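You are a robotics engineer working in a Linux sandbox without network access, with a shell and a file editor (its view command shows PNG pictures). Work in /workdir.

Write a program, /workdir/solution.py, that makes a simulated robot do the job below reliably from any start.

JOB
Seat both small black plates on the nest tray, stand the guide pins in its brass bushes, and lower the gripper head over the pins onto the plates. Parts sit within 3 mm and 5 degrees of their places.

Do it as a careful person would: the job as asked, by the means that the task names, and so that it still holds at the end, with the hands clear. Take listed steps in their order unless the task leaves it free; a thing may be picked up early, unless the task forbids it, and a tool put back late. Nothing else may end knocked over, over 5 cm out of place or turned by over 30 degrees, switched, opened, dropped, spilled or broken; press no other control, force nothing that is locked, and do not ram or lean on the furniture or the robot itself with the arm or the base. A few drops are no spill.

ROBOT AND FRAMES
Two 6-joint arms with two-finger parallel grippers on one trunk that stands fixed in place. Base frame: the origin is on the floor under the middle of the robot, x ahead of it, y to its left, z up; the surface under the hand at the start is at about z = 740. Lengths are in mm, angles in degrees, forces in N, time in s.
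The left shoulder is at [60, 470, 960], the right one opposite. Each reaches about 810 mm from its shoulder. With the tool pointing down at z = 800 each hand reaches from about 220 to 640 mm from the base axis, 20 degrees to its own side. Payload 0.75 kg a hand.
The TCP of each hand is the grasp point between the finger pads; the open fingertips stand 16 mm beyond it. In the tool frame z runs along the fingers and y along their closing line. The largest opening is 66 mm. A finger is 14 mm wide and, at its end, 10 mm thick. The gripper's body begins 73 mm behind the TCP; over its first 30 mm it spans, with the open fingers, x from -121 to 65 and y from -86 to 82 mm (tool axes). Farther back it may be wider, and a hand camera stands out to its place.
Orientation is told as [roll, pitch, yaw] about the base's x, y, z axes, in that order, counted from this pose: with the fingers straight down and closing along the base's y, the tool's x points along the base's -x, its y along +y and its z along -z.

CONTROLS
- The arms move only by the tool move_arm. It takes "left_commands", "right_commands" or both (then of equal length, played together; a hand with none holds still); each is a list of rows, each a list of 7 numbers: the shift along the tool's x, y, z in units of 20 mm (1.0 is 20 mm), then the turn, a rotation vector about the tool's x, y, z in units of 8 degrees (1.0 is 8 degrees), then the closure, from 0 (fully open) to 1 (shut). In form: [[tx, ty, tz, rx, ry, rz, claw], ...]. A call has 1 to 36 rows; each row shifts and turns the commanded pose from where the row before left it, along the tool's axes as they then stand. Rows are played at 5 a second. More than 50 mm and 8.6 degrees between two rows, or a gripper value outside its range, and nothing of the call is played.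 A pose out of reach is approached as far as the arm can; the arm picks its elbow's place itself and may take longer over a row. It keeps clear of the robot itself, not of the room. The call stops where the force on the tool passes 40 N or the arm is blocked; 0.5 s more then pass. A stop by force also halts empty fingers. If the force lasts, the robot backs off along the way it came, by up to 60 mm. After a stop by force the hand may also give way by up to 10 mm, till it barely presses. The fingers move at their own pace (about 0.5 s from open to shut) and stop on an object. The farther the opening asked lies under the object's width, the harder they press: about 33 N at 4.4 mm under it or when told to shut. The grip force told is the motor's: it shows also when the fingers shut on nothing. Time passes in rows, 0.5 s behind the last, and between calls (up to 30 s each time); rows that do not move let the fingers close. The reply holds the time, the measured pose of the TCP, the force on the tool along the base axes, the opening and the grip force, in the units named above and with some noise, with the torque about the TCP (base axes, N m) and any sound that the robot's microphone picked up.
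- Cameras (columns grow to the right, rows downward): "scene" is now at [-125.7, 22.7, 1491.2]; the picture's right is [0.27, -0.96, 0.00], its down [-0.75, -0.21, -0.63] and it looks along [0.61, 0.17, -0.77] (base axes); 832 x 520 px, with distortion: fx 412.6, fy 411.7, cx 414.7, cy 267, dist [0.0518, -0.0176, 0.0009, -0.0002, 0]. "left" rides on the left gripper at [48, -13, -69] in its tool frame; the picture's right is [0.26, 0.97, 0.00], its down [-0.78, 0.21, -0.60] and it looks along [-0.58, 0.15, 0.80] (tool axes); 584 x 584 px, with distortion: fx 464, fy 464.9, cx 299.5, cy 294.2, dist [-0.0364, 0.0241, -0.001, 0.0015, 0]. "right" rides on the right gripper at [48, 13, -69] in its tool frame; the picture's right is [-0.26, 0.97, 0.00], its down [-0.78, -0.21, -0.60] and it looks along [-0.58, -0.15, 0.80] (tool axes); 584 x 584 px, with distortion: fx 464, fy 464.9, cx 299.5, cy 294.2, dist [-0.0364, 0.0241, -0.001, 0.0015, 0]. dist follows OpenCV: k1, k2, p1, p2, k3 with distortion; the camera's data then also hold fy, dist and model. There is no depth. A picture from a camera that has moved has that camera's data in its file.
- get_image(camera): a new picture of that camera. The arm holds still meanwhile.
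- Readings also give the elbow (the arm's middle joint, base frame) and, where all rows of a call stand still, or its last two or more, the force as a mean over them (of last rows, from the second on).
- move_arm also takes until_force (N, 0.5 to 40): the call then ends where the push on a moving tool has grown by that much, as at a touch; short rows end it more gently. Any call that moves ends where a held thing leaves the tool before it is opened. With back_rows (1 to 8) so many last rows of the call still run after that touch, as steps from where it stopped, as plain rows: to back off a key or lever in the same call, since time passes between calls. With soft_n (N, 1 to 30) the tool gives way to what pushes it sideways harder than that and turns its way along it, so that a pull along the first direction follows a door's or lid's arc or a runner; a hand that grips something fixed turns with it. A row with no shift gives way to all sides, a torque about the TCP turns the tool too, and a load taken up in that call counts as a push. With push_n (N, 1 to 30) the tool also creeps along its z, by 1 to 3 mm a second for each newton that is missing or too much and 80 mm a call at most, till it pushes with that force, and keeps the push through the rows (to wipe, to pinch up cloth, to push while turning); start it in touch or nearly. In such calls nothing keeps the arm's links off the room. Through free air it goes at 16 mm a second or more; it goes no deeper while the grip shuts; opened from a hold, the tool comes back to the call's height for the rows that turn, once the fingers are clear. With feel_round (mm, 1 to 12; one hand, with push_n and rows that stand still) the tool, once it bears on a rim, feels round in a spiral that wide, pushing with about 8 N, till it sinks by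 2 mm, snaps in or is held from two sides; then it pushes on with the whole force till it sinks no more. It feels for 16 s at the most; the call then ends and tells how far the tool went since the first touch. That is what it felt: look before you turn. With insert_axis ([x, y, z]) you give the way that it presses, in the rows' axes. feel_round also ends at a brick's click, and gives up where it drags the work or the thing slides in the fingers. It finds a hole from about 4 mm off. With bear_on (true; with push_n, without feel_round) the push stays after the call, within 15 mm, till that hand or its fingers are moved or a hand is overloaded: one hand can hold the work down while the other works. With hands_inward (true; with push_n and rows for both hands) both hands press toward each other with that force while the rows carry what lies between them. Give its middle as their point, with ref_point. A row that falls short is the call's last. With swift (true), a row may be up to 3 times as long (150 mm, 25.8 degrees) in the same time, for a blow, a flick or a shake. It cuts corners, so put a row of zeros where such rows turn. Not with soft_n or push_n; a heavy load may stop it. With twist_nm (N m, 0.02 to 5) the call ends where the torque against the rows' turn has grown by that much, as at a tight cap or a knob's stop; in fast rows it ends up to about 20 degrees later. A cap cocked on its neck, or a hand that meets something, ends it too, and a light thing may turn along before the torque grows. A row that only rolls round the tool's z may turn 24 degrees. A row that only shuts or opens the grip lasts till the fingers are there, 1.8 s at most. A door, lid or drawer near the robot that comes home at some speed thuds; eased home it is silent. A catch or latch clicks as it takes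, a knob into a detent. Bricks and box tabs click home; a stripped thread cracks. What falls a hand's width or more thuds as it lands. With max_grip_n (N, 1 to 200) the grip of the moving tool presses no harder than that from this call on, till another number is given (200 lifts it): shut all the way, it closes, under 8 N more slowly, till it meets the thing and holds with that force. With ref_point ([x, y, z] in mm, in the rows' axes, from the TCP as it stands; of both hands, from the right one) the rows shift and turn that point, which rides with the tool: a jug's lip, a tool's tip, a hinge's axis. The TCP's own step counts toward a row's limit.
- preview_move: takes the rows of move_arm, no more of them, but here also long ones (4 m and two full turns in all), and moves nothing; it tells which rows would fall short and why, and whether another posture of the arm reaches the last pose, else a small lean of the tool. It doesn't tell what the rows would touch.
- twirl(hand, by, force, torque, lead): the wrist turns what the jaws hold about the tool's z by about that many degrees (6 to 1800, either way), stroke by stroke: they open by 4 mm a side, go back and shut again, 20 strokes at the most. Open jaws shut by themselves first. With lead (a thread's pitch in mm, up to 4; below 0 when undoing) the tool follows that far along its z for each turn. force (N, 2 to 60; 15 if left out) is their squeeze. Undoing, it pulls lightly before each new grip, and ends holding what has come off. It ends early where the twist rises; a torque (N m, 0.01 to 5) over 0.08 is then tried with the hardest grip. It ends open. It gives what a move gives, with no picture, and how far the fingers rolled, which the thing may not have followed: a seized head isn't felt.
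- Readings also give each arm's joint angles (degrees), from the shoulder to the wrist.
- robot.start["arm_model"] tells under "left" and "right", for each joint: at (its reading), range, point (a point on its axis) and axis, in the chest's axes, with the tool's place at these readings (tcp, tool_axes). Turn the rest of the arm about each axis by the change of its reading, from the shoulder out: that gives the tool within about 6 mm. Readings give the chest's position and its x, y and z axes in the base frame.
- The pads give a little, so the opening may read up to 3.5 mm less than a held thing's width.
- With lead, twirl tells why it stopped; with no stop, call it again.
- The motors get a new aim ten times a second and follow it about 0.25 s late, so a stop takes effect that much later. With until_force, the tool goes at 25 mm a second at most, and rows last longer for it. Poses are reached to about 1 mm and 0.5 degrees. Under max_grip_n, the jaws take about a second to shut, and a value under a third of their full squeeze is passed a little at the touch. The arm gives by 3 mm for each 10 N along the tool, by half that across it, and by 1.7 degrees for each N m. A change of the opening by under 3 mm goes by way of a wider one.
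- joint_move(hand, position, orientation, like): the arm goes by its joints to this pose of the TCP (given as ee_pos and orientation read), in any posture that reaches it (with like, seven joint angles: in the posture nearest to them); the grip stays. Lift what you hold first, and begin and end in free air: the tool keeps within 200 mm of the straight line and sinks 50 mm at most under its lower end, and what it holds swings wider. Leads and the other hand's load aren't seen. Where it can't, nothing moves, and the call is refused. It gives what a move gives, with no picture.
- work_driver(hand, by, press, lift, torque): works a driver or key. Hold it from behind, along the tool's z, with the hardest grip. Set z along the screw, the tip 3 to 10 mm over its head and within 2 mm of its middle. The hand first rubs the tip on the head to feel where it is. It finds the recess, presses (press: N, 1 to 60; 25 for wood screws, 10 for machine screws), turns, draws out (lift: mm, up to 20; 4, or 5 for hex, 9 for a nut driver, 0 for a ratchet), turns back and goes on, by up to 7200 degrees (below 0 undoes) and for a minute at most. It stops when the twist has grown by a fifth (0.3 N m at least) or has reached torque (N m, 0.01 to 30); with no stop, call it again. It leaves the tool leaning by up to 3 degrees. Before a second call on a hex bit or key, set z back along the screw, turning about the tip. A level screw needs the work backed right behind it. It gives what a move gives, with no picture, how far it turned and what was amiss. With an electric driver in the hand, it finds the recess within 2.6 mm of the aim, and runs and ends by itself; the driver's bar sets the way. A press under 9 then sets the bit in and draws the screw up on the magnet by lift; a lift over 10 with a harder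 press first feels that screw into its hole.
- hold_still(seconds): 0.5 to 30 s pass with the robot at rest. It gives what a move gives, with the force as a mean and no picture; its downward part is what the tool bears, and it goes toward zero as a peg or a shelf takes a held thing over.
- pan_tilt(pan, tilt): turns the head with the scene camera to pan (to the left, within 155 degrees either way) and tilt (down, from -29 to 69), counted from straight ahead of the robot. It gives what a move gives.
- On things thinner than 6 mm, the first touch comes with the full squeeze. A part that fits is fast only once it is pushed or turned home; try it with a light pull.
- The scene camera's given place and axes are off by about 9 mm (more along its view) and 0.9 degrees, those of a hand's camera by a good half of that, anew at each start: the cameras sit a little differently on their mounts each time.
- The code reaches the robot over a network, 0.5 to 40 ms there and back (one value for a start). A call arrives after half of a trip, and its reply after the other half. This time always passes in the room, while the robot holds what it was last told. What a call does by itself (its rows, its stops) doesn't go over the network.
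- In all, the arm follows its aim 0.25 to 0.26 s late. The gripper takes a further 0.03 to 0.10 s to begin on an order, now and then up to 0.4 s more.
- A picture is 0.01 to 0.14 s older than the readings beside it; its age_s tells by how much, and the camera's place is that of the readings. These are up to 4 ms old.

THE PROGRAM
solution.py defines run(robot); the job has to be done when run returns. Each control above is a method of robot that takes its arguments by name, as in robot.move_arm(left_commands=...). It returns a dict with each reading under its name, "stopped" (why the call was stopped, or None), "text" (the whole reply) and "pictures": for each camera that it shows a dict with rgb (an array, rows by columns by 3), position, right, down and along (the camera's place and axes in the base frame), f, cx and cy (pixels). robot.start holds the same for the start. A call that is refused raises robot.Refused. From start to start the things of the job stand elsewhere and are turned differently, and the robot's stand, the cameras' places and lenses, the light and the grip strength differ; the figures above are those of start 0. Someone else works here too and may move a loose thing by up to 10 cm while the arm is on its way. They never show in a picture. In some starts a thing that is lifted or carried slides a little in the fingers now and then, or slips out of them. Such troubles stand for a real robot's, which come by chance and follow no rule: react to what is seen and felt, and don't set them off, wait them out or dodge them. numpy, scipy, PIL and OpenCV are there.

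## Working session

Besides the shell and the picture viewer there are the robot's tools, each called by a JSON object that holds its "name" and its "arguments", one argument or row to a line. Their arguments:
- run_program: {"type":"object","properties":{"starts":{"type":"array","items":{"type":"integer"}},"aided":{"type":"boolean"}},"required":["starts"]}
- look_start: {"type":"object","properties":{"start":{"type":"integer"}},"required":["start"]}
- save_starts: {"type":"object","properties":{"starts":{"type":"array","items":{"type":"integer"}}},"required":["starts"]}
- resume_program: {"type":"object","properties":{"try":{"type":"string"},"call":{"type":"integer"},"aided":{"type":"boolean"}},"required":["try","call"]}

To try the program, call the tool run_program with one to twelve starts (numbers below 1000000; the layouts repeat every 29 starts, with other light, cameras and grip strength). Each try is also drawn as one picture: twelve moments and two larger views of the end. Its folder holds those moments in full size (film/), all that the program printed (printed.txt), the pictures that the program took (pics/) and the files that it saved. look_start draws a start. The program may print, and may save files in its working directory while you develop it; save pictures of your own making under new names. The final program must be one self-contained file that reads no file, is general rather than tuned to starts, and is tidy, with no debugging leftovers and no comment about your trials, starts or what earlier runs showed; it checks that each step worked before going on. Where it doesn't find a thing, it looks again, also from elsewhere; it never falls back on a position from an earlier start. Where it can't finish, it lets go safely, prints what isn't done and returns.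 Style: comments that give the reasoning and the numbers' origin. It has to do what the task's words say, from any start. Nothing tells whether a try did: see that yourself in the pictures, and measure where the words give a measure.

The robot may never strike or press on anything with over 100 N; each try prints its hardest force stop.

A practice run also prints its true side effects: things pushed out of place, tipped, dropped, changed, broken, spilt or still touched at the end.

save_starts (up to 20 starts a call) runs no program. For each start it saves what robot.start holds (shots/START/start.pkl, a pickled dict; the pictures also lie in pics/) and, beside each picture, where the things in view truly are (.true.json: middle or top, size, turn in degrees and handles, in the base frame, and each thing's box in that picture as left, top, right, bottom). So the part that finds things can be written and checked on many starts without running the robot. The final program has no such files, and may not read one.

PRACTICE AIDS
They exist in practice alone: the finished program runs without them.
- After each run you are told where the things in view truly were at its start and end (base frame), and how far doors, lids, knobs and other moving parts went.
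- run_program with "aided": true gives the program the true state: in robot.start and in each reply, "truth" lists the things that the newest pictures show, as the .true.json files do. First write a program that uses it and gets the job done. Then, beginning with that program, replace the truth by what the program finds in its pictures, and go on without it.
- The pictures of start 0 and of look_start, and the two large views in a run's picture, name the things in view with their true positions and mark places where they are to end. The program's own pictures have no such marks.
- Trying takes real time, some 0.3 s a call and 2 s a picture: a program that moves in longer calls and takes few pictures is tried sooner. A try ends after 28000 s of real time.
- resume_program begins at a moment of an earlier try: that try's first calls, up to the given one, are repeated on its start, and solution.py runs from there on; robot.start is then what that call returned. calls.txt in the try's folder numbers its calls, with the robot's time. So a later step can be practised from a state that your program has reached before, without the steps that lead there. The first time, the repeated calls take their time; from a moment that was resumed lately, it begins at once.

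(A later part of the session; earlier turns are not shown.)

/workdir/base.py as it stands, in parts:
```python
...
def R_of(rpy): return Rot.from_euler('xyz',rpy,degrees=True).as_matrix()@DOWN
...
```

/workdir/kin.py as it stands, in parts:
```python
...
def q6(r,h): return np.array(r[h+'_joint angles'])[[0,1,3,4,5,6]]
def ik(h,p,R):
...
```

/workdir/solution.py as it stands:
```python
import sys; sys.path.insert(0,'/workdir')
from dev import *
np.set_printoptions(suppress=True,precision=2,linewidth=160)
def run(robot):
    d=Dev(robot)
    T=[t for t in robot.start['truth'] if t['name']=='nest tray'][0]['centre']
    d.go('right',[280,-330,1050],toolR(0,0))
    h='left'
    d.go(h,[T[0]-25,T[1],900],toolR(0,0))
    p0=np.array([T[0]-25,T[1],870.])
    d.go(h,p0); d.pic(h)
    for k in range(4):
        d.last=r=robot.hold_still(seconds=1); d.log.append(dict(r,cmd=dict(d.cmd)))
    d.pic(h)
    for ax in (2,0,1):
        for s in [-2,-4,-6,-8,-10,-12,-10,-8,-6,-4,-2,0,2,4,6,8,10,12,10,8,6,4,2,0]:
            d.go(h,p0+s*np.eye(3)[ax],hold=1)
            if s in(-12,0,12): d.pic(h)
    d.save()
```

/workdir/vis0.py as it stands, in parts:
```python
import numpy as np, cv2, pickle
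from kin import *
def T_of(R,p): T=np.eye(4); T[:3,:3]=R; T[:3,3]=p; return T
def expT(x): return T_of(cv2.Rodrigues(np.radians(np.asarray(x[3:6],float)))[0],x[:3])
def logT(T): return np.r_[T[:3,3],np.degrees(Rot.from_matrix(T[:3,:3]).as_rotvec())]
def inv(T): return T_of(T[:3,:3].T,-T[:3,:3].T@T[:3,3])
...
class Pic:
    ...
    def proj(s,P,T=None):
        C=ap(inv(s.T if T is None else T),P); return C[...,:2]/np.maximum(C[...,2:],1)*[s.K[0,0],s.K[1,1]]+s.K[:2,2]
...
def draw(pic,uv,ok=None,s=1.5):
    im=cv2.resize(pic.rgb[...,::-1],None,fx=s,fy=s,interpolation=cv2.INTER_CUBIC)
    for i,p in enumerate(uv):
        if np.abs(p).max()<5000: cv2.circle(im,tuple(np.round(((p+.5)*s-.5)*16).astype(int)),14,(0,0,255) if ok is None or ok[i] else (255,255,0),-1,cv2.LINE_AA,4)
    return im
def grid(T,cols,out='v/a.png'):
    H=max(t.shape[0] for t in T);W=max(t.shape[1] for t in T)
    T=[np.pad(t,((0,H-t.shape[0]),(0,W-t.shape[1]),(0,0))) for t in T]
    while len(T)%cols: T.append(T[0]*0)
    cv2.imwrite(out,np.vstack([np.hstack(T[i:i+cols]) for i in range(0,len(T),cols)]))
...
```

View /workdir/v/a.png

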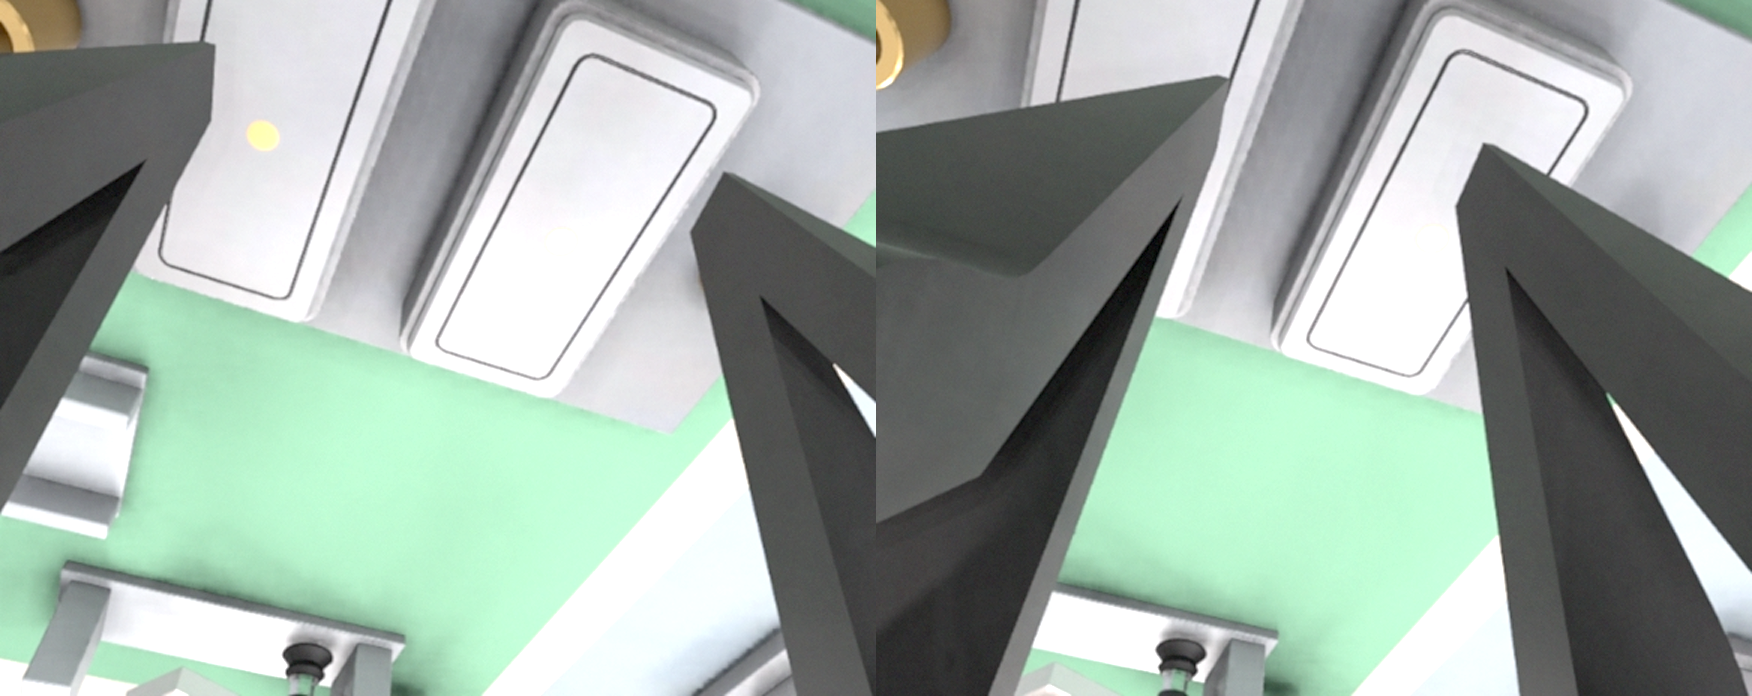

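```bash
cd /workdir; cat > t7.py <<'E'
from vis0 import *
from scipy.optimize import least_squares
def mount(h):
    s=1 if h=='left' else -1
    R=np.array([[s*0.26,0.97,0],[-0.78,s*0.21,-0.60],[-0.58,s*0.15,0.80]]).T; u,_,v=np.linalg.svd(R)
    return T_of(u@v,[48,-13*s,-69])
Ms={'left':[],'right':[]}
items=[]
for s in range(40):
    st=pickle.load(open(f'shots/{s}/start.pkl','rb'))
    for h in Ms:
        p=Pic(dict(st['pictures'][h],cam=h)); Ms[h].append(logT(inv(mount(h))@inv(T_of(R_of(st[h+'_orientation']),st[h+'_ee_pos']))@p.T0))
for h in Ms:
    M=mount(h)@expT(np.mean(Ms[h],0)); print(h,np.mean(Ms[h],0),np.std(Ms[h],0)); print(np.array2string(M,precision=4))
L=pickle.load(open('runs/004_start0/log.pkl','rb'))
ps=[Pic(dict(r['pictures']['left'],cam='left')) for r in L if 'left' in r.get('pictures',{})]
print([r['left_gripper_width'] for r in L if 'left_gripper_width' in r])
print([(r['left_gripper_width'],r['right_gripper_width']) for r in [pickle.load(open(f'shots/{s}/start.pkl','rb')) for s in range(8)]])
print([(round(r['f']),r['cx'],r['cy']) for r in [pickle.load(open(f'shots/{s}/start.pkl','rb'))['pictures']['left'] for s in range(8)]])
T=[]
for s in (1,2,3,4,5,6):
    st=pickle.load(open(f'shots/{s}/start.pkl','rb'))
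    h='left' if s%2 else 'right'
    p=Pic(dict(st['pictures'][h],cam=h)); P=np.array([[x,y*33,z] for x in(-7,0,7) for y in(1,-1) for z in(0,16)])
    T.append(draw(p,p.proj(P,mount(h)),s=.8))
grid(T,3)
E
python3 t7.py
```

```text
left [ 0.24  0.87 -0.69  0.1   0.03  0.15] [1.11 0.97 0.9  0.08 0.09 0.08]
[[  0.256   -0.7758  -0.5767  47.7823]
 [  0.9667   0.2057   0.1524 -12.692 ]
 [  0.0004  -0.5965   0.8026 -70.0721]
 [  0.       0.       0.       1.    ]]
right [-0.53  0.93 -0.25  0.07 -0.06 -0.17] [1.07 0.93 1.51 0.07 0.08 0.08]
[[ -0.256   -0.7757  -0.5769  47.5648]
 [  0.9667  -0.2053  -0.153   12.3302]
 [  0.0002  -0.5968   0.8024 -69.7541]
 [  0.       0.       0.       1.    ]]
[66.3, 66.3, 66.3, 66.3, 66.3, 66.3, 66.3, 32.6, 0.0, 65.8, 65.8, 65.8, 65.8, 65.8, 65.8, 65.8]
[(66.3, 65.9), (65.8, 65.9), (66.1, 65.7), (66.2, 65.9), (66.2, 66.1), (65.9, 66.0), (66.0, 66.2), (66.1, 65.9)]
[(464, 299.5, 294.2), (464, 299.5, 294.2), (464, 299.5, 294.2), (464, 299.5, 294.2), (464, 299.5, 294.2), (464, 299.5, 294.2), (464, 299.5, 294.2), (464, 299.5, 294.2)]
```

View /workdir/v/a.png

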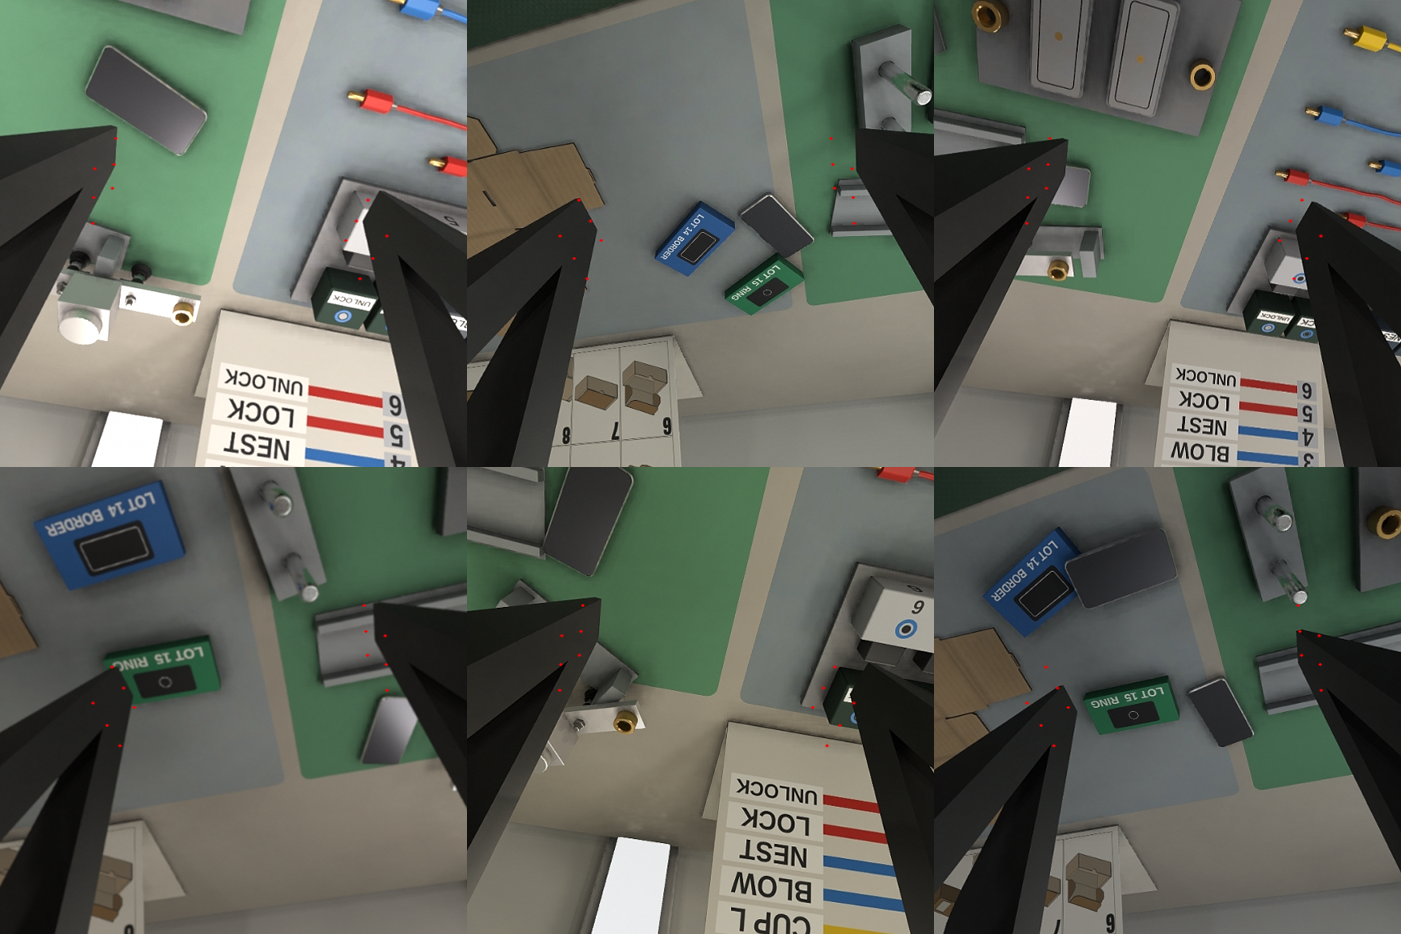

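```bash
cd /workdir; df -h . | tail -1; mkdir -p src
cat > src/10_geom.py <<'E'
import itertools

import cv2
import numpy as np

TABLE = 740.0  # height of the bench top, from the task
UP = np.array([0.0, 0.0, 1.0])


class GiveUp(Exception):
    """A step can't be finished."""


# ---------------------------------------------------------------- poses (4x4, mm and degrees)

def unit(v):
    return v / (np.linalg.norm(v, axis=-1, keepdims=True) + 1e-12)


def pose(rotation=np.eye(3), place=(0, 0, 0)):
    T = np.eye(4)
    T[:3, :3], T[:3, 3] = rotation, place
    return T


def shift(x, y=0.0, z=0.0):
    return pose(place=x if np.ndim(x) else (x, y, z))


def turn(x, y=0.0, z=0.0):
    """The pose of a rotation vector."""
    return pose(cv2.Rodrigues(np.radians(np.array(x if np.ndim(x) else (x, y, z), float)))[0])


def nudge(x):
    """The pose of six numbers: a shift and a rotation vector."""
    T = turn(x[3:6])
    T[:3, 3] = x[:3]
    return T


def numbers(T):
    """The inverse of nudge."""
    return np.r_[T[:3, 3], np.degrees(Rotation.from_matrix(T[:3, :3]).as_rotvec())]


def inverse(T):
    return pose(T[:3, :3].T, -T[:3, :3].T @ T[:3, 3])


def carry(T, points):
    return np.asarray(points, float) @ T[:3, :3].T + T[:3, 3]


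def angle(a, b):
    return float(np.degrees(np.arccos(np.clip(unit(a) @ unit(b), -1, 1))))


def heading(v):
    return float(np.degrees(np.arctan2(v[1], v[0])))


def gap(A, B):
    """Distance and angle between two poses."""
    d = numbers(inverse(A) @ B)
    return np.linalg.norm(d[:3]), np.linalg.norm(d[3:])


def aimed(T, axis):
    """T turned the shortest way, about its origin, so that its z runs along axis."""
    return pose(turn(unit(np.cross(T[:3, 2], axis)) * angle(T[:3, 2], axis))[:3, :3] @ T[:3, :3], T[:3, 3])


def tool_axes(azimuth, lean=0.0, roll=0.0):
    """Fingers down, then leaning toward azimuth; the hand camera is on the trailing side."""
    return turn(0, 0, azimuth) @ turn(0, -lean, 0) @ turn(roll, 0, 0) @ turn(0, 180, 0)


# ---------------------------------------------------------------- the arms' kinematics
# Lengths and joint ranges are those of robot.start["arm_model"]. The arms mirror each other,
# so the three joints that turn about a link's own axis count the other way on the left.

SHOULDER = {"left": np.array([60.0, 470.0, 960.0]), "right": np.array([60.0, -470.0, 960.0])}
SENSE = {"left": np.array([-1, 1, 1, -1, 1, -1]), "right": np.ones(6)}
UPPER_ARM, FOREARM, HAND = np.array([60.0, 0.0, 300.0]), 300.0, 199.7
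# The ranges less a margin. The elbow is straight at 11 degrees and the wrist at 0: near these
# a small step of the tool takes a large one of the joints.
JOINT_MIN = np.array([-170, -100, 22, -120, 14, -170])
JOINT_MAX = np.array([170, 68, 168, 120, 122, 170])


def about_z(a):
    return np.array([[np.cos(a), -np.sin(a), 0], [np.sin(a), np.cos(a), 0], [0, 0, 1]])


def about_y(a):
    return np.array([[np.cos(a), 0, np.sin(a)], [0, 1, 0], [-np.sin(a), 0, np.cos(a)]])


def links(side, q):
    """Elbow, wrist and tool pose at the joint angles q."""
    a = np.radians(q) * SENSE[side]
    R = about_z(a[0]) @ about_y(a[1])
    elbow = SHOULDER[side] + R @ UPPER_ARM
    R = R @ about_y(a[2])
    wrist = elbow + FOREARM * R[:, 2]
    R = R @ about_z(a[3]) @ about_y(a[4]) @ about_z(a[5])
    return elbow, wrist, pose(R, wrist + HAND * R[:, 2])


def forward(side, q):
    return links(side, q)[2]


def joints(side, T):
    """The joint angles, elbow up, for a tool pose; None beyond the arm's length."""
    w = T[:3, 3] - HAND * T[:3, 2] - SHOULDER[side]
    d, upper, kink = np.linalg.norm(w), np.linalg.norm(UPPER_ARM), np.arctan2(UPPER_ARM[0], UPPER_ARM[2])
    if not 50 < d < upper + FOREARM:
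        return None
    waist = np.arctan2(w[1], w[0])
    shoulder = np.arccos(w[2] / d) - np.arccos((upper ** 2 + d ** 2 - FOREARM ** 2) / (2 * upper * d)) - kink
    elbow = np.pi + kink - np.arccos((upper ** 2 + FOREARM ** 2 - d ** 2) / (2 * upper * FOREARM))
    M = (about_z(waist) @ about_y(shoulder + elbow)).T @ T[:3, :3]
    wrist = np.arctan2(M[1, 2], M[0, 2]), np.arccos(np.clip(M[2, 2], -1, 1)), np.arctan2(M[2, 1], -M[2, 0])
    return np.degrees([waist, shoulder, elbow, *wrist]) * SENSE[side]
E
sed -i 's/^import numpy as np$/import numpy as np\nfrom scipy.spatial.transform import Rotation/' src/10_geom.py
cat > t8.py <<'E'
from vis0 import *
from scipy.optimize import least_squares
# per-call increments: dq_measured vs dq_commanded, to find sag and friction
for run in('005',):
    L=pickle.load(open(f'runs/{run}_start0/log.pkl','rb'))[0]; h='left'; prev=None
    for r in L[1:]:
        qc=ik(h,*r['cmd'][h]); q=q6(r,h)
        if prev is None or np.abs(qc-prev).max()>1e-3: print(qc.round(0),q-qc,(np.array(r[h+'_ee_pos'])-r['cmd'][h][0]).round(0),np.sign(qc-prev).astype(int) if prev is not None else '',r['stopped'] or '')
        prev=qc
E
python3 t8.py
```

```text
/dev/vda        252G  1.7G   80G   3% /
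[26.  7. 85. -0. 89. 25.] [ 0.23  0.14 -0.12  0.02  0.09  0.13] [-0. -0.  0.]  
[  9.  -7. 100.  -0.  87.   9.] [ 0.12  0.66 -0.28  0.2   0.32  0.12] [-0. -1. -2.] [-1 -1  1  1 -1 -1] 
[54.  7. 95.  8. 84. 53.] [ 0.49 -0.11  0.07 -0.62 -0.04  0.53] [-1.  0. -0.] [ 1  1 -1  1 -1  1] 
[42. 24. 85. 16. 90. 39.] [ 0.16 -0.23  0.03 -0.48 -0.23  0.57] [ 1. -0.  1.] [-1  1 -1  1  1 -1] 
[49. 26. 82.  4. 97.  9.] [ 0.04  0.27 -1.2  -0.33  1.14  0.42] [1. 0. 4.] [ 1  1 -1 -1  1 -1] 
[ 57. -11. 118.  -0.  73.  17.] [ 0.02  0.63 -1.6  -0.5   1.37  0.02] [ 3. -2.  4.] [ 1 -1  1 -1 -1  1] 
[ 43. -13. 120.  -0.  73. -37.] [ 0.48  0.9  -1.94 -0.5   1.23  0.58] [ 3. -4.  5.] [-1 -1  1  0  1 -1] 
[ 57.  20.  88. -10.  96. -22.] [ 0.21  0.07 -1.11 -0.51  1.11  0.2 ] [ 1. -1.  6.] [ 1  1 -1 -1  1  1] 
[ 46.   0. 109. -10.  72. -81.] [ 0.55  1.02 -1.77 -0.74  1.3   0.72] [ 2. -4.  2.] [-1 -1  1 -1 -1 -1] 
[  47.   -0.  109.  -14.   63. -117.] [ 0.44  1.07 -1.75 -0.55  1.37  0.27] [ 3. -4.  3.] [ 1 -1  1 -1 -1 -1] 
[  65.  -14.  109.  -29.   78. -101.] [ 0.46  1.33 -1.27 -0.21  1.26 -0.02] [ 1. -4.  1.] [ 1 -1 -1 -1  1  1] 
[ 65.  16.  69. -19. 119. -41.] [ 0.42  0.78 -2.12 -1.21  1.43 -0.82] [ 2. -2.  6.] [ 1  1 -1  1  1  1] 
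[46. 13. 93. 15. 79. 73.] [ 0.56  1.28 -1.82 -0.84  1.09  0.78] [ 2. -4. -0.] [-1 -1  1  1 -1  1] 
[44. 11. 95. 15. 71. 99.] [ 0.52  1.29 -1.93 -0.71  1.17  0.77] [ 2. -4.  1.] [-1 -1  1  1 -1  1] 
[ 38.   4. 105.  18.  60. 121.] [ 0.8   1.13 -1.81 -1.09  1.04  0.92] [ 2. -5.  2.] [-1 -1  1  1 -1  1] 
[ 50.  13. 100.  10.  71.  66.] [ 0.22 -0.15 -0.92 -0.63  0.71  0.99] [1. 0. 5.] [ 1  1 -1 -1  1 -1] 
[ 50.  13. 101.  10.  70.  66.] [ 0.22 -0.14 -1.57 -0.7   1.14  1.  ] [ 2. -1.  7.] [ 0  1  1  1 -1 -1] 
[ 79.   2. 130. -57.  56. 116.] [-0.26  0.55 -1.72  0.8   0.99 -1.49] [ 3. -5.  4.] [ 1 -1  1 -1 -1  1] 
[ 79.  25. 133. -78.  45. 148.] [-0.36 -6.83 -1.06  6.37  2.62 -9.93] [ 5. -5. 40.] [ 0  1  1 -1 -1  1] 
[ 18.  33.  65.  -0.  82. -72.] [ 0.34 -0.71 -6.04  0.1   6.75  0.44] [-2. -2. 38.] [-1  1 -1  1  1 -1] 
[  9.  -7. 100.  -0.  87.   9.] [ 0.72  0.76 -7.68  0.1   7.22  0.42] [ 1. -5. 36.] [-1 -1  1  0  1  1] 
```

```bash
cd /workdir; python3 - <<'E'
import pickle
L=pickle.load(open('runs/005_start0/log.pkl','rb'))[0]
std=None
for i,r in enumerate(L[1:]):
    ex=[l for l in r['text'].split('\n') if not any(l.startswith(k) for k in('time_s','left_','right_','chest','head pan','left joints','right joints'))]
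    if ex: print(i,ex,[k for k in r if k not in L[0]])
E
cat > src/20_arm.py <<'E'


# ---------------------------------------------------------------- moving an arm

OPENING = 66.0
# Half the dead band that friction gives each joint, and how far the arm's weight drags the
# shoulder and elbow below their aim: from stepping the arm to and fro.
DEAD_BAND = np.array([0.15, 0.55, 0.45, 0.1, 0.12, 0.12])
SAG = np.array([0.0, 0.6, 0.35, 0.0, 0.0, 0.0])


def camera_mount(side):
    """The hand camera in the tool frame, as given in the task."""
    s = 1 if side == "left" else -1
    axes = [[0.256 * s, -0.7758, -0.5768], [0.9667, 0.2055 * s, 0.1527 * s], [0.0, -0.5966, 0.8025]]
    return pose(Rotation.from_matrix(axes).as_matrix(), (48, -13 * s, -69))


class Arm:
    """One arm, moved in true poses: the joint readings plus offsets that the pictures give."""

    def __init__(self, robot, side):
        self.robot, self.side = robot, side
        self.offsets = np.zeros(6)
        self.mount = camera_mount(side)
        self.wound = np.zeros(6)  # how far each joint's aim is ahead of it, within the dead band
        self.claw = 0.0
        self.take(robot.start)

    def take(self, reply):
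        self.reply = reply
        # The third of the seven joints is fixed. The angles are less noisy than the pose reading.
        self.reading = np.delete(np.array(reply[self.side + "_joint angles"], float), 2)
        self.width = reply[self.side + "_gripper_width"]
        self.force = np.array(reply[self.side + "_force"], float)
        return reply

    @property
    def q(self):
        return self.reading + self.offsets

    @property
    def tool(self):
        return forward(self.side, self.q)

    def solve(self, T, slack=0.0):
        """Joint angles for the true pose T, or None where it is out of comfortable reach."""
        q = joints(self.side, T)
        if q is None:
            return None
        inside = (q - self.offsets >= JOINT_MIN - slack) & (q - self.offsets <= JOINT_MAX + slack)
        return q if inside.all() else None

    def send(self, rows, **options):
        return self.take(self.robot.move_arm(**{self.side + "_commands": rows}, **options))

    def play(self, path, rest=1, **options):
        """Run through true joint angles. Each joint is aimed a dead band ahead, so that it follows.

        Rows count from the commanded pose, which is never told, so they are built as steps from
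        where the arm is measured to be.
        """
        begin, wound_before = self.q, self.wound
        last, rows = begin, []
        aim = forward(self.side, begin + self.wound - SAG)
        for q in path:
            self.wound = np.clip(self.wound + 8 * (q - last), -DEAD_BAND, DEAD_BAND)
            goal = forward(self.side, q + self.wound - SAG)
            step = numbers(inverse(aim) @ goal)
            parts = int(max(np.linalg.norm(step[:3]) / 48, np.linalg.norm(step[3:]) / 8.4)) + 1
            rows += [[*map(float, step / parts / [20, 20, 20, 8, 8, 8]), self.claw]] * parts
            last, aim = q, goal
        rows += [[0.0] * 6 + [self.claw]] * rest
        for first in range(0, len(rows), 36):
            if self.send(rows[first:first + 36], **options)["stopped"]:
                self.wound = np.zeros(6)
                return False
        if np.abs(last - begin).max() < 3 and np.abs(self.q - last).max() < 2:
            self.wound = np.clip(self.wound + last - self.q, -DEAD_BAND, DEAD_BAND)
        return True

    def line(self, goal, step=25.0, **options):
        """Go straight to a pose, step mm a row. False if the move was stopped."""
        here = self.tool
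        spin = numbers(goal @ inverse(here))[3:]
        way = goal[:3, 3] - here[:3, 3]
        count = int(max(np.linalg.norm(way) / step, np.linalg.norm(spin) / 6)) + 1
        path = [self.solve(shift(here[:3, 3] + way * t) @ turn(spin * t) @ pose(here[:3, :3]), slack=8)
                for t in np.arange(1, count + 1) / count]
        if any(q is None for q in path):
            raise GiveUp("a straight move leaves the %s arm's reach" % self.side)
        return self.play(path, **options)

    def settle(self, goal, tolerance=0.6, tries=4):
        """Take out what friction left over; a degree counts as 2 mm."""
        for _ in range(tries):
            distance, turned = gap(self.tool, goal)
            if max(distance, 2 * turned) < tolerance or not self.line(goal):
                return

    def open(self, width, **options):
        self.claw = float(np.clip(1 - width / OPENING, 0, 1))
        self.send([[0.0] * 6 + [self.claw]] * 3, **options)

    def swing(self, q, step=40.0):
        """Go to the joint angles q, all joints together, starting and ending gently."""
        begin = self.q
        poses = [forward(self.side, begin + (q - begin) * t) for t in np.linspace(0, 1, 9)]
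        length, turned = np.sum([gap(a, b) for a, b in zip(poses, poses[1:])], axis=0)
        count = int(max(length / step, turned / 7)) + 2
        pace = np.minimum(np.minimum(np.arange(count) + 1, count - np.arange(count)), 2.0)
        return self.play([begin + (q - begin) * t for t in np.cumsum(pace) / pace.sum()])
E
cat > src/dev_rec.py <<'E'


# ---- DEV ONLY
import pickle as _pickle, time as _time, traceback as _tb
np.set_printoptions(suppress=True,precision=1,linewidth=170)
class Rec:
    def __init__(s,robot): s.r=robot; s.start=robot.start; s.Refused=robot.Refused; s.log=[('start',{},robot.start)]
    def __getattr__(s,n):
        def f(**k):
            r=getattr(s.r,n)(**k); s.log.append((n,k,r)); return r
        return f
_run=run
def run(robot):
    r=Rec(robot)
    try: _run(r)
    except Exception: _tb.print_exc(); print('CRASH',_tb.format_exc()[-600:])
    _pickle.dump(r.log,open('rec.pkl','wb'))
    print('calls',len(r.log),'pics',sum(l[0]=='get_image' for l in r.log),'cpu',round(_time.process_time()))
E
cat > exp_data.py <<'E'

def hand_low(T):
    P=np.array([[x,y,z] for x in(-121,65) for y in(-86,82) for z in(-73,-103)]+[[x,y,16] for x in(-7,7) for y in(-43,43)])
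    return carry(T,P)
def run(robot):
    arms={s:Arm(robot,s) for s in SHOULDER}
    tr=robot.start['truth']; rng=np.random.default_rng(0)
    def travel(a,T):
        q=a.solve(T)
        low=min(hand_low(forward(a.side,a.q+(q-a.q)*t))[:,2].min() for t in np.linspace(0,1,12))
        if low<868:
            def lift(T):
                for dz in (max(0,905-hand_low(T)[:,2].min()),):
                    for back in range(0,200,15):
                        u=unit((SHOULDER[a.side]-T[:3,3])*[1,1,0]); q=a.solve(shift(u*back+UP*dz)@T)
                        if q is not None: return q
            a.swing(lift(a.tool)); a.swing(lift(T))
        a.swing(q); a.settle(T,1.0,2)
        print(a.side,np.array(gap(a.tool,T)),end=' ')
    def view(a,target,dist,az0,lean0,low=862,fixaz=0.3):
        best=None
        for az in range(-180,180,10):
            for lean in range(-30,46,5):
              for dd in(1,1.2,1.5,1.9):
                R=tool_axes(az,lean); c=carry(a.mount,unit(np.array([0.02 if a.side=='left' else -0.05,-0.22,1]))*dist*dd)
                T=shift(np.array(target)-carry(R,c))@R; P=hand_low(T)
                if P[:,2].min()<low or P[:,0].max()>720: continue
                q=a.solve(T)
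                if q is None: continue
                cost=abs((az-az0+180)%360-180)*fixaz+abs(lean-lean0)+100*(dd-1)+max(0,abs(q[3])-40)
                if best is None or cost<best[0]: best=(cost,T)
        if best is None: print('noview'); return
        travel(a,best[1]); robot.get_image(camera=a.side)
    park={'left':shift(330,520,1020)@tool_axes(10,0),'right':shift(330,-520,1020)@tool_axes(-10,0)}
    for s,a in arms.items(): a.swing(a.solve(park[s]))
    robot.pan_tilt(pan=3,tilt=50); tr=robot.get_image(camera='scene')['truth']
    get=lambda n:[np.array(t['centre']) for t in tr if t['name']==n]
    tray=get('nest tray')[0]
    for s,a in arms.items():
        az=heading(tray-SHOULDER[s])
        for k,(da,lean,dist) in enumerate([(0,-10,300),(70,-20,330),(-70,-20,330),(0,20,260),(35,10,420)]):
            view(a,tray,dist,az+da,lean)
            if k==0:
                for w in(44,22,66): a.open(w); a.take(robot.hold_still(seconds=.5)); robot.get_image(camera=s)
        mine=lambda p:(np.linalg.norm(p-SHOULDER['left'])<np.linalg.norm(p-SHOULDER['right'])+20)==(s=='left')
        for p in get('small black plate'):
            if mine(p): view(a,p,220,heading(p-SHOULDER[s]),-10,850); view(a,p,170,heading(p-SHOULDER[s])+40,15,850)
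        for p in get('gripper head'):
            if mine(p): view(a,p,300,heading(p-SHOULDER[s]),-10); view(a,p,200,heading(p-SHOULDER[s])-50,10)
        if s=='left' and len(get('guide pin')):
            p=np.mean(get('guide pin'),0); view(a,p,240,heading(p-SHOULDER[s]),10); view(a,p+[0,0,20],170,heading(p-SHOULDER[s])+30,20)
        travel(a,park[s])
E
cat src/10_geom.py src/20_arm.py exp_data.py src/dev_rec.py > solution.py
```

```text
18 ["left hand out of reach, approached as far as the arm can: row 4 (row 4: the arm would meet the robot's body; short by 31.0 mm and 0.0 degrees)"] ['left hand out of reach, approached as far as the arm can', "left joints allow a turn about the tool's z of", 'cmd']
```

{"name": "run_program", "arguments": {
  "starts": [9],
  "aided": true
}}

```text
start 9: the program ran to its end; ended at 7 s after 4 calls; force stops 0; side effects: none; picture: runs/007_start9/film.png
truly, at the start (base frame, mm): small black plate middle [509.0, 189.0, 760.0], turned -94.0 degrees; guide pin middle [353.0, -22.0, 792.0], turned -76.0 degrees; small black plate middle [520.0, 80.0, 755.0], turned -171.0 degrees; guide pin middle [402.0, -10.0, 792.0], turned -76.0 degrees; gripper head middle [710.0, 132.0, 760.0], turned -157.0 degrees; nest tray middle [365.0, 190.0, 757.0], turned -90.0 degrees; pin block middle [378.0, -16.0, 752.0], turned -76.0 degrees; blue plug middle [374.0, 401.0, 746.0], turned -90.0 degrees; yellow plug middle [306.0, 401.0, 746.0], turned -90.0 degrees; red plug middle [442.0, 401.0, 746.0], turned -90.0 degrees; case middle [370.0, -155.0, 748.0], turned -87.0 degrees; ribbed rest middle [506.0, 150.0, 748.0], turned -94.0 degrees; yellow plug middle [340.0, 491.0, 746.0], turned -90.0 degrees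; blue plug middle [408.0, 491.0, 746.0], turned -90.0 degrees; case middle [490.0, -155.0, 748.0], turned -92.0 degrees; red plug middle [476.0, 491.0, 746.0], turned -90.0 degrees
truly, at the end (base frame, mm): small black plate middle [509.0, 189.0, 760.0], turned -94.0 degrees; guide pin middle [353.0, -22.0, 792.0], turned -76.0 degrees; small black plate middle [520.0, 80.0, 755.0], turned -171.0 degrees; guide pin middle [402.0, -10.0, 792.0], turned -76.0 degrees; gripper head middle [710.0, 132.0, 760.0], turned -157.0 degrees; yellow plug middle [340.0, 491.0, 746.0], turned -90.0 degrees; brown mailer right front ear middle [330.0, -565.0, 741.0], turned to -0.0 degrees (shut 90.0, open 0.0); blue plug middle [408.0, 491.0, 746.0], turned -90.0 degrees; brown mailer front wall middle [329.0, -465.0, 741.0], turned to 0.0 degrees (shut 90.0, open 0.0); brown mailer middle [403.0, -465.0, 741.0], turned -90.0 degrees; brown mailer right outer wall middle [403.0, -578.0, 741.0], turned to -0.0 degrees (shut 90.0, open 0.0); yellow plug middle [306.0, 401.0, 746.0], turned -90.0 degrees; blue plug middle [374.0, 401.0, 746.0], turned -90.0 degrees; brown mailer right wall top middle [403.0, -610.0, 741.0], turned to -0.0 degrees (shut 90.0, open 0.0); red plug middle [476.0, 491.0, 746.0], turned -90.0 degrees; brown mailer right inner wall middle [403.0, -641.0, 741.0], turned to -0.0 degrees (shut 90.0, open 0.0)
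truly, parts that move: brown mailer right front ear turns from 90 (shut) to 0 (open) degrees: -0 at the start, -0 to -0 on the way, -0 at the end; brown mailer front wall turns from 90 (shut) to 0 (open) degrees: 0 at the start, 0 to 0 on the way, 0 at the end; brown mailer right outer wall turns from 90 (shut) to 0 (open) degrees: -0 at the start, -0 to -0 on the way, -0 at the end; brown mailer right wall top turns from 90 (shut) to 0 (open) degrees: -0 at the start, -0 to -0 on the way, -0 at the end; brown mailer right inner wall turns from 90 (shut) to 0 (open) degrees: -0 at the start, -0 to -0 on the way, -0 at the end
Traceback (most recent call last):
  File "solution.py", line 306, in run
    try: _run(r)
         ~~~~^^^
  File "solution.py", line 277, in run
    tray=get('nest tray')[0]
         ~~~~~~~~~~~~~~~~^^^
IndexError: list index out of range
CRASH Traceback (most recent call last):
  File "solution.py", line 306, in run
    try: _run(r)
         ~~~~^^^
  File "solution.py", line 277, in run
    tray=get('nest tray')[0]
         ~~~~~~~~~~~~~~~~^^^
IndexError: list index out of range

calls 5 pics 1 cpu 1
```

```bash
cd /workdir; ls runs/007_start9/pics; python3 -c "
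import pickle
L=pickle.load(open('runs/007_start9/rec.pkl','rb'))
for n,k,r in L[1:]: print(n,r.get('time_s'),r.get('left_ee_pos'),r.get('right_ee_pos'),r.get('head pan, tilt'),[t['name'] for t in r.get('truth',[])][:30])"
```

```text
000_left.json
000_left.png
000_right.json
000_right.png
000_scene.json
000_scene.png
005_scene.json
005_scene.png
move_arm 2.4 [329.3, 522.1, 1020.5] [285.3, -41.0, 1050.9] [17.0, 60.1] ['small black plate', 'guide pin', 'small black plate', 'guide pin', 'gripper head', 'yellow plug', 'blue plug', 'yellow plug', 'blue plug', 'red plug', 'pin block', 'red plug', 'case', 'valve panel', 'case', 'nest tray']
move_arm 6.1 [328.9, 522.2, 1020.1] [327.8, -521.1, 1022.3] [17.0, 60.1] ['small black plate', 'guide pin', 'small black plate', 'guide pin', 'gripper head', 'yellow plug', 'brown mailer right front ear', 'blue plug', 'brown mailer front wall', 'brown mailer', 'brown mailer right outer wall', 'yellow plug', 'blue plug', 'brown mailer right wall top', 'red plug', 'brown mailer right inner wall']
pan_tilt 7.3 [328.8, 522.2, 1020.1] [327.6, -521.1, 1022.2] [3.0, 50.0] ['small black plate', 'guide pin', 'small black plate', 'guide pin', 'gripper head', 'yellow plug', 'brown mailer right front ear', 'blue plug', 'brown mailer front wall', 'brown mailer', 'brown mailer right outer wall', 'yellow plug', 'blue plug', 'brown mailer right wall top', 'red plug', 'brown mailer right inner wall']
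get_image None None None None ['small black plate', 'guide pin', 'small black plate', 'guide pin', 'gripper head', 'yellow plug', 'brown mailer right front ear', 'blue plug', 'brown mailer front wall', 'brown mailer', 'brown mailer right outer wall', 'yellow plug', 'blue plug', 'brown mailer right wall top', 'red plug', 'brown mailer right inner wall']
```

View /workdir/runs/007_start9/pics/004_scene.png

```text
The path /workdir/runs/007_start9/pics/004_scene.png does not exist. Please provide a valid path.
```

```bash
cd /workdir; python3 - <<'E'
s=open('exp_data.py').read()
s=s.replace("tr=robot.get_image(camera='scene')['truth']","tr=list({(t['name'],tuple(t['centre'])):t for t in tr+robot.get_image(camera='scene')['truth']}.values())")
open('exp_data.py','w').write(s)
E
cat src/10_geom.py src/20_arm.py exp_data.py src/dev_rec.py > solution.py
```

```text
(no output)
```

{"name": "run_program", "arguments": {
  "starts": [9],
  "aided": true
}}

```text
start 9: the program ran to its end; ended at 139 s after 109 calls; force stops 0; side effects: none; picture: runs/008_start9/film.png
truly, at the start (base frame, mm): small black plate middle [509.0, 189.0, 760.0], turned -94.0 degrees; guide pin middle [353.0, -22.0, 792.0], turned -76.0 degrees; small black plate middle [520.0, 80.0, 755.0], turned -171.0 degrees; guide pin middle [402.0, -10.0, 792.0], turned -76.0 degrees; gripper head middle [710.0, 132.0, 760.0], turned -157.0 degrees; nest tray middle [365.0, 190.0, 757.0], turned -90.0 degrees; pin block middle [378.0, -16.0, 752.0], turned -76.0 degrees; blue plug middle [374.0, 401.0, 746.0], turned -90.0 degrees; yellow plug middle [306.0, 401.0, 746.0], turned -90.0 degrees; red plug middle [442.0, 401.0, 746.0], turned -90.0 degrees; case middle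 [370.0, -155.0, 748.0], turned -87.0 degrees; ribbed rest middle [506.0, 150.0, 748.0], turned -94.0 degrees; yellow plug middle [340.0, 491.0, 746.0], turned -90.0 degrees; blue plug middle [408.0, 491.0, 746.0], turned -90.0 degrees; case middle [490.0, -155.0, 748.0], turned -92.0 degrees; red plug middle [476.0, 491.0, 746.0], turned -90.0 degrees
truly, at the end (base frame, mm): small black plate middle [509.0, 189.0, 760.0], turned -94.0 degrees; guide pin middle [353.0, -22.0, 792.0], turned -76.0 degrees; small black plate middle [520.0, 80.0, 755.0], turned -171.0 degrees; guide pin middle [402.0, -10.0, 792.0], turned -76.0 degrees; gripper head middle [710.0, 132.0, 760.0], turned -157.0 degrees; yellow plug middle [340.0, 491.0, 746.0], turned -90.0 degrees; brown mailer right front ear middle [330.0, -565.0, 741.0], turned to -0.0 degrees (shut 90.0, open 0.0); blue plug middle [408.0, 491.0, 746.0], turned -90.0 degrees; brown mailer front wall middle [329.0, -465.0, 741.0], turned to 0.0 degrees (shut 90.0, open 0.0); brown mailer middle [403.0, -465.0, 741.0], turned -90.0 degrees; brown mailer right outer wall middle [403.0, -578.0, 741.0], turned to -0.0 degrees (shut 90.0, open 0.0); yellow plug middle [306.0, 401.0, 746.0], turned -90.0 degrees; blue plug middle [374.0, 401.0, 746.0], turned -90.0 degrees; brown mailer right wall top middle [403.0, -610.0, 741.0], turned to -0.0 degrees (shut 90.0, open 0.0); red plug middle [476.0, 491.0, 746.0], turned -90.0 degrees; brown mailer right inner wall middle [403.0, -641.0, 741.0], turned to -0.0 degrees (shut 90.0, open 0.0)
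truly, parts that move: brown mailer right front ear turns from 90 (shut) to 0 (open) degrees: -0 at the start, -0 to -0 on the way, -0 at the end; brown mailer front wall turns from 90 (shut) to 0 (open) degrees: 0 at the start, 0 to 0 on the way, 0 at the end; brown mailer right outer wall turns from 90 (shut) to 0 (open) degrees: -0 at the start, -0 to -0 on the way, -0 at the end; brown mailer right wall top turns from 90 (shut) to 0 (open) degrees: -0 at the start, -0 to -0 on the way, -0 at the end; brown mailer right inner wall turns from 90 (shut) to 0 (open) degrees: -0 at the start, -0 to -0 on the way, -0 at the end; brown mailer right back ear turns from 90 (shut) to 0 (open) degrees: 0 at the start, 0 to 0 on the way, 0 at the end; brown mailer left front ear turns from 90 (shut) to 0 (open) degrees: -0 at the start, -0 to -0 on the way, -0 at the end; brown mailer back wall turns from 90 (shut) to 0 (open) degrees: -0 at the start, -0 to -0 on the way, -0 at the end
left [2.5 0.2] left [1.1 0.3] left [1.3 0.2] left [1.2 0.2] left [0.8 0.2] left [5.9 0.7] left [2.3 0.2] left [8.  0.5] left [2.8 0.1] left [2.1 0.2] left [10.5  0.9] left [0.8 0.2] left [1.  0.3] left [1.  0.3] right [3.5 0.3] right [2.3 0.8] right [3.7 0.5] right [2.9 0.6] right [3.9 0.9] right [1.7 0.4] calls 110 pics 25 cpu 15
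```

```bash
cd /workdir; cat > pv.py <<'E'
import sys,cv2,numpy as np,glob
# pv.py run cols scale idx...   (idx = n-th picture taken; may be i:x0:y0:x1:y1 ; a-b range)
fs=sorted(f for f in glob.glob(f'runs/{sys.argv[1]}*/pics/*.png') if '/000_' not in f)
cols,s=int(sys.argv[2]),float(sys.argv[3]);T=[];A=[]
for a in sys.argv[4:]:
    if '-' in a[1:]: u,v=a.split('-'); A+=[str(i) for i in range(int(u),min(int(v)+1,len(fs)))]
    else: A.append(a)
for a in A:
    a=list(map(int,a.split(':'))); im=cv2.imread(fs[a[0]])
    if len(a)>1: im=im[a[2]:a[4],a[1]:a[3]]
    im=cv2.resize(im,None,fx=s,fy=s,interpolation=cv2.INTER_AREA if s<1 else cv2.INTER_CUBIC)
    cv2.putText(im,str(a[0]%len(fs))+fs[a[0]].split('_')[-1][0],(3,14),0,0.5,(0,255,255),1); T.append(im)
H=max(t.shape[0] for t in T);W=max(t.shape[1] for t in T)
T=[np.pad(t,((0,H-t.shape[0]),(0,W-t.shape[1]),(0,0))) for t in T]
while len(T)%cols: T.append(T[0]*0)
cv2.imwrite('v/a.png',np.vstack([np.hstack(T[i:i+cols]) for i in range(0,len(T),cols)]))
E
python3 pv.py 008 6 0.45 1-24
```

```text
(no output)
```

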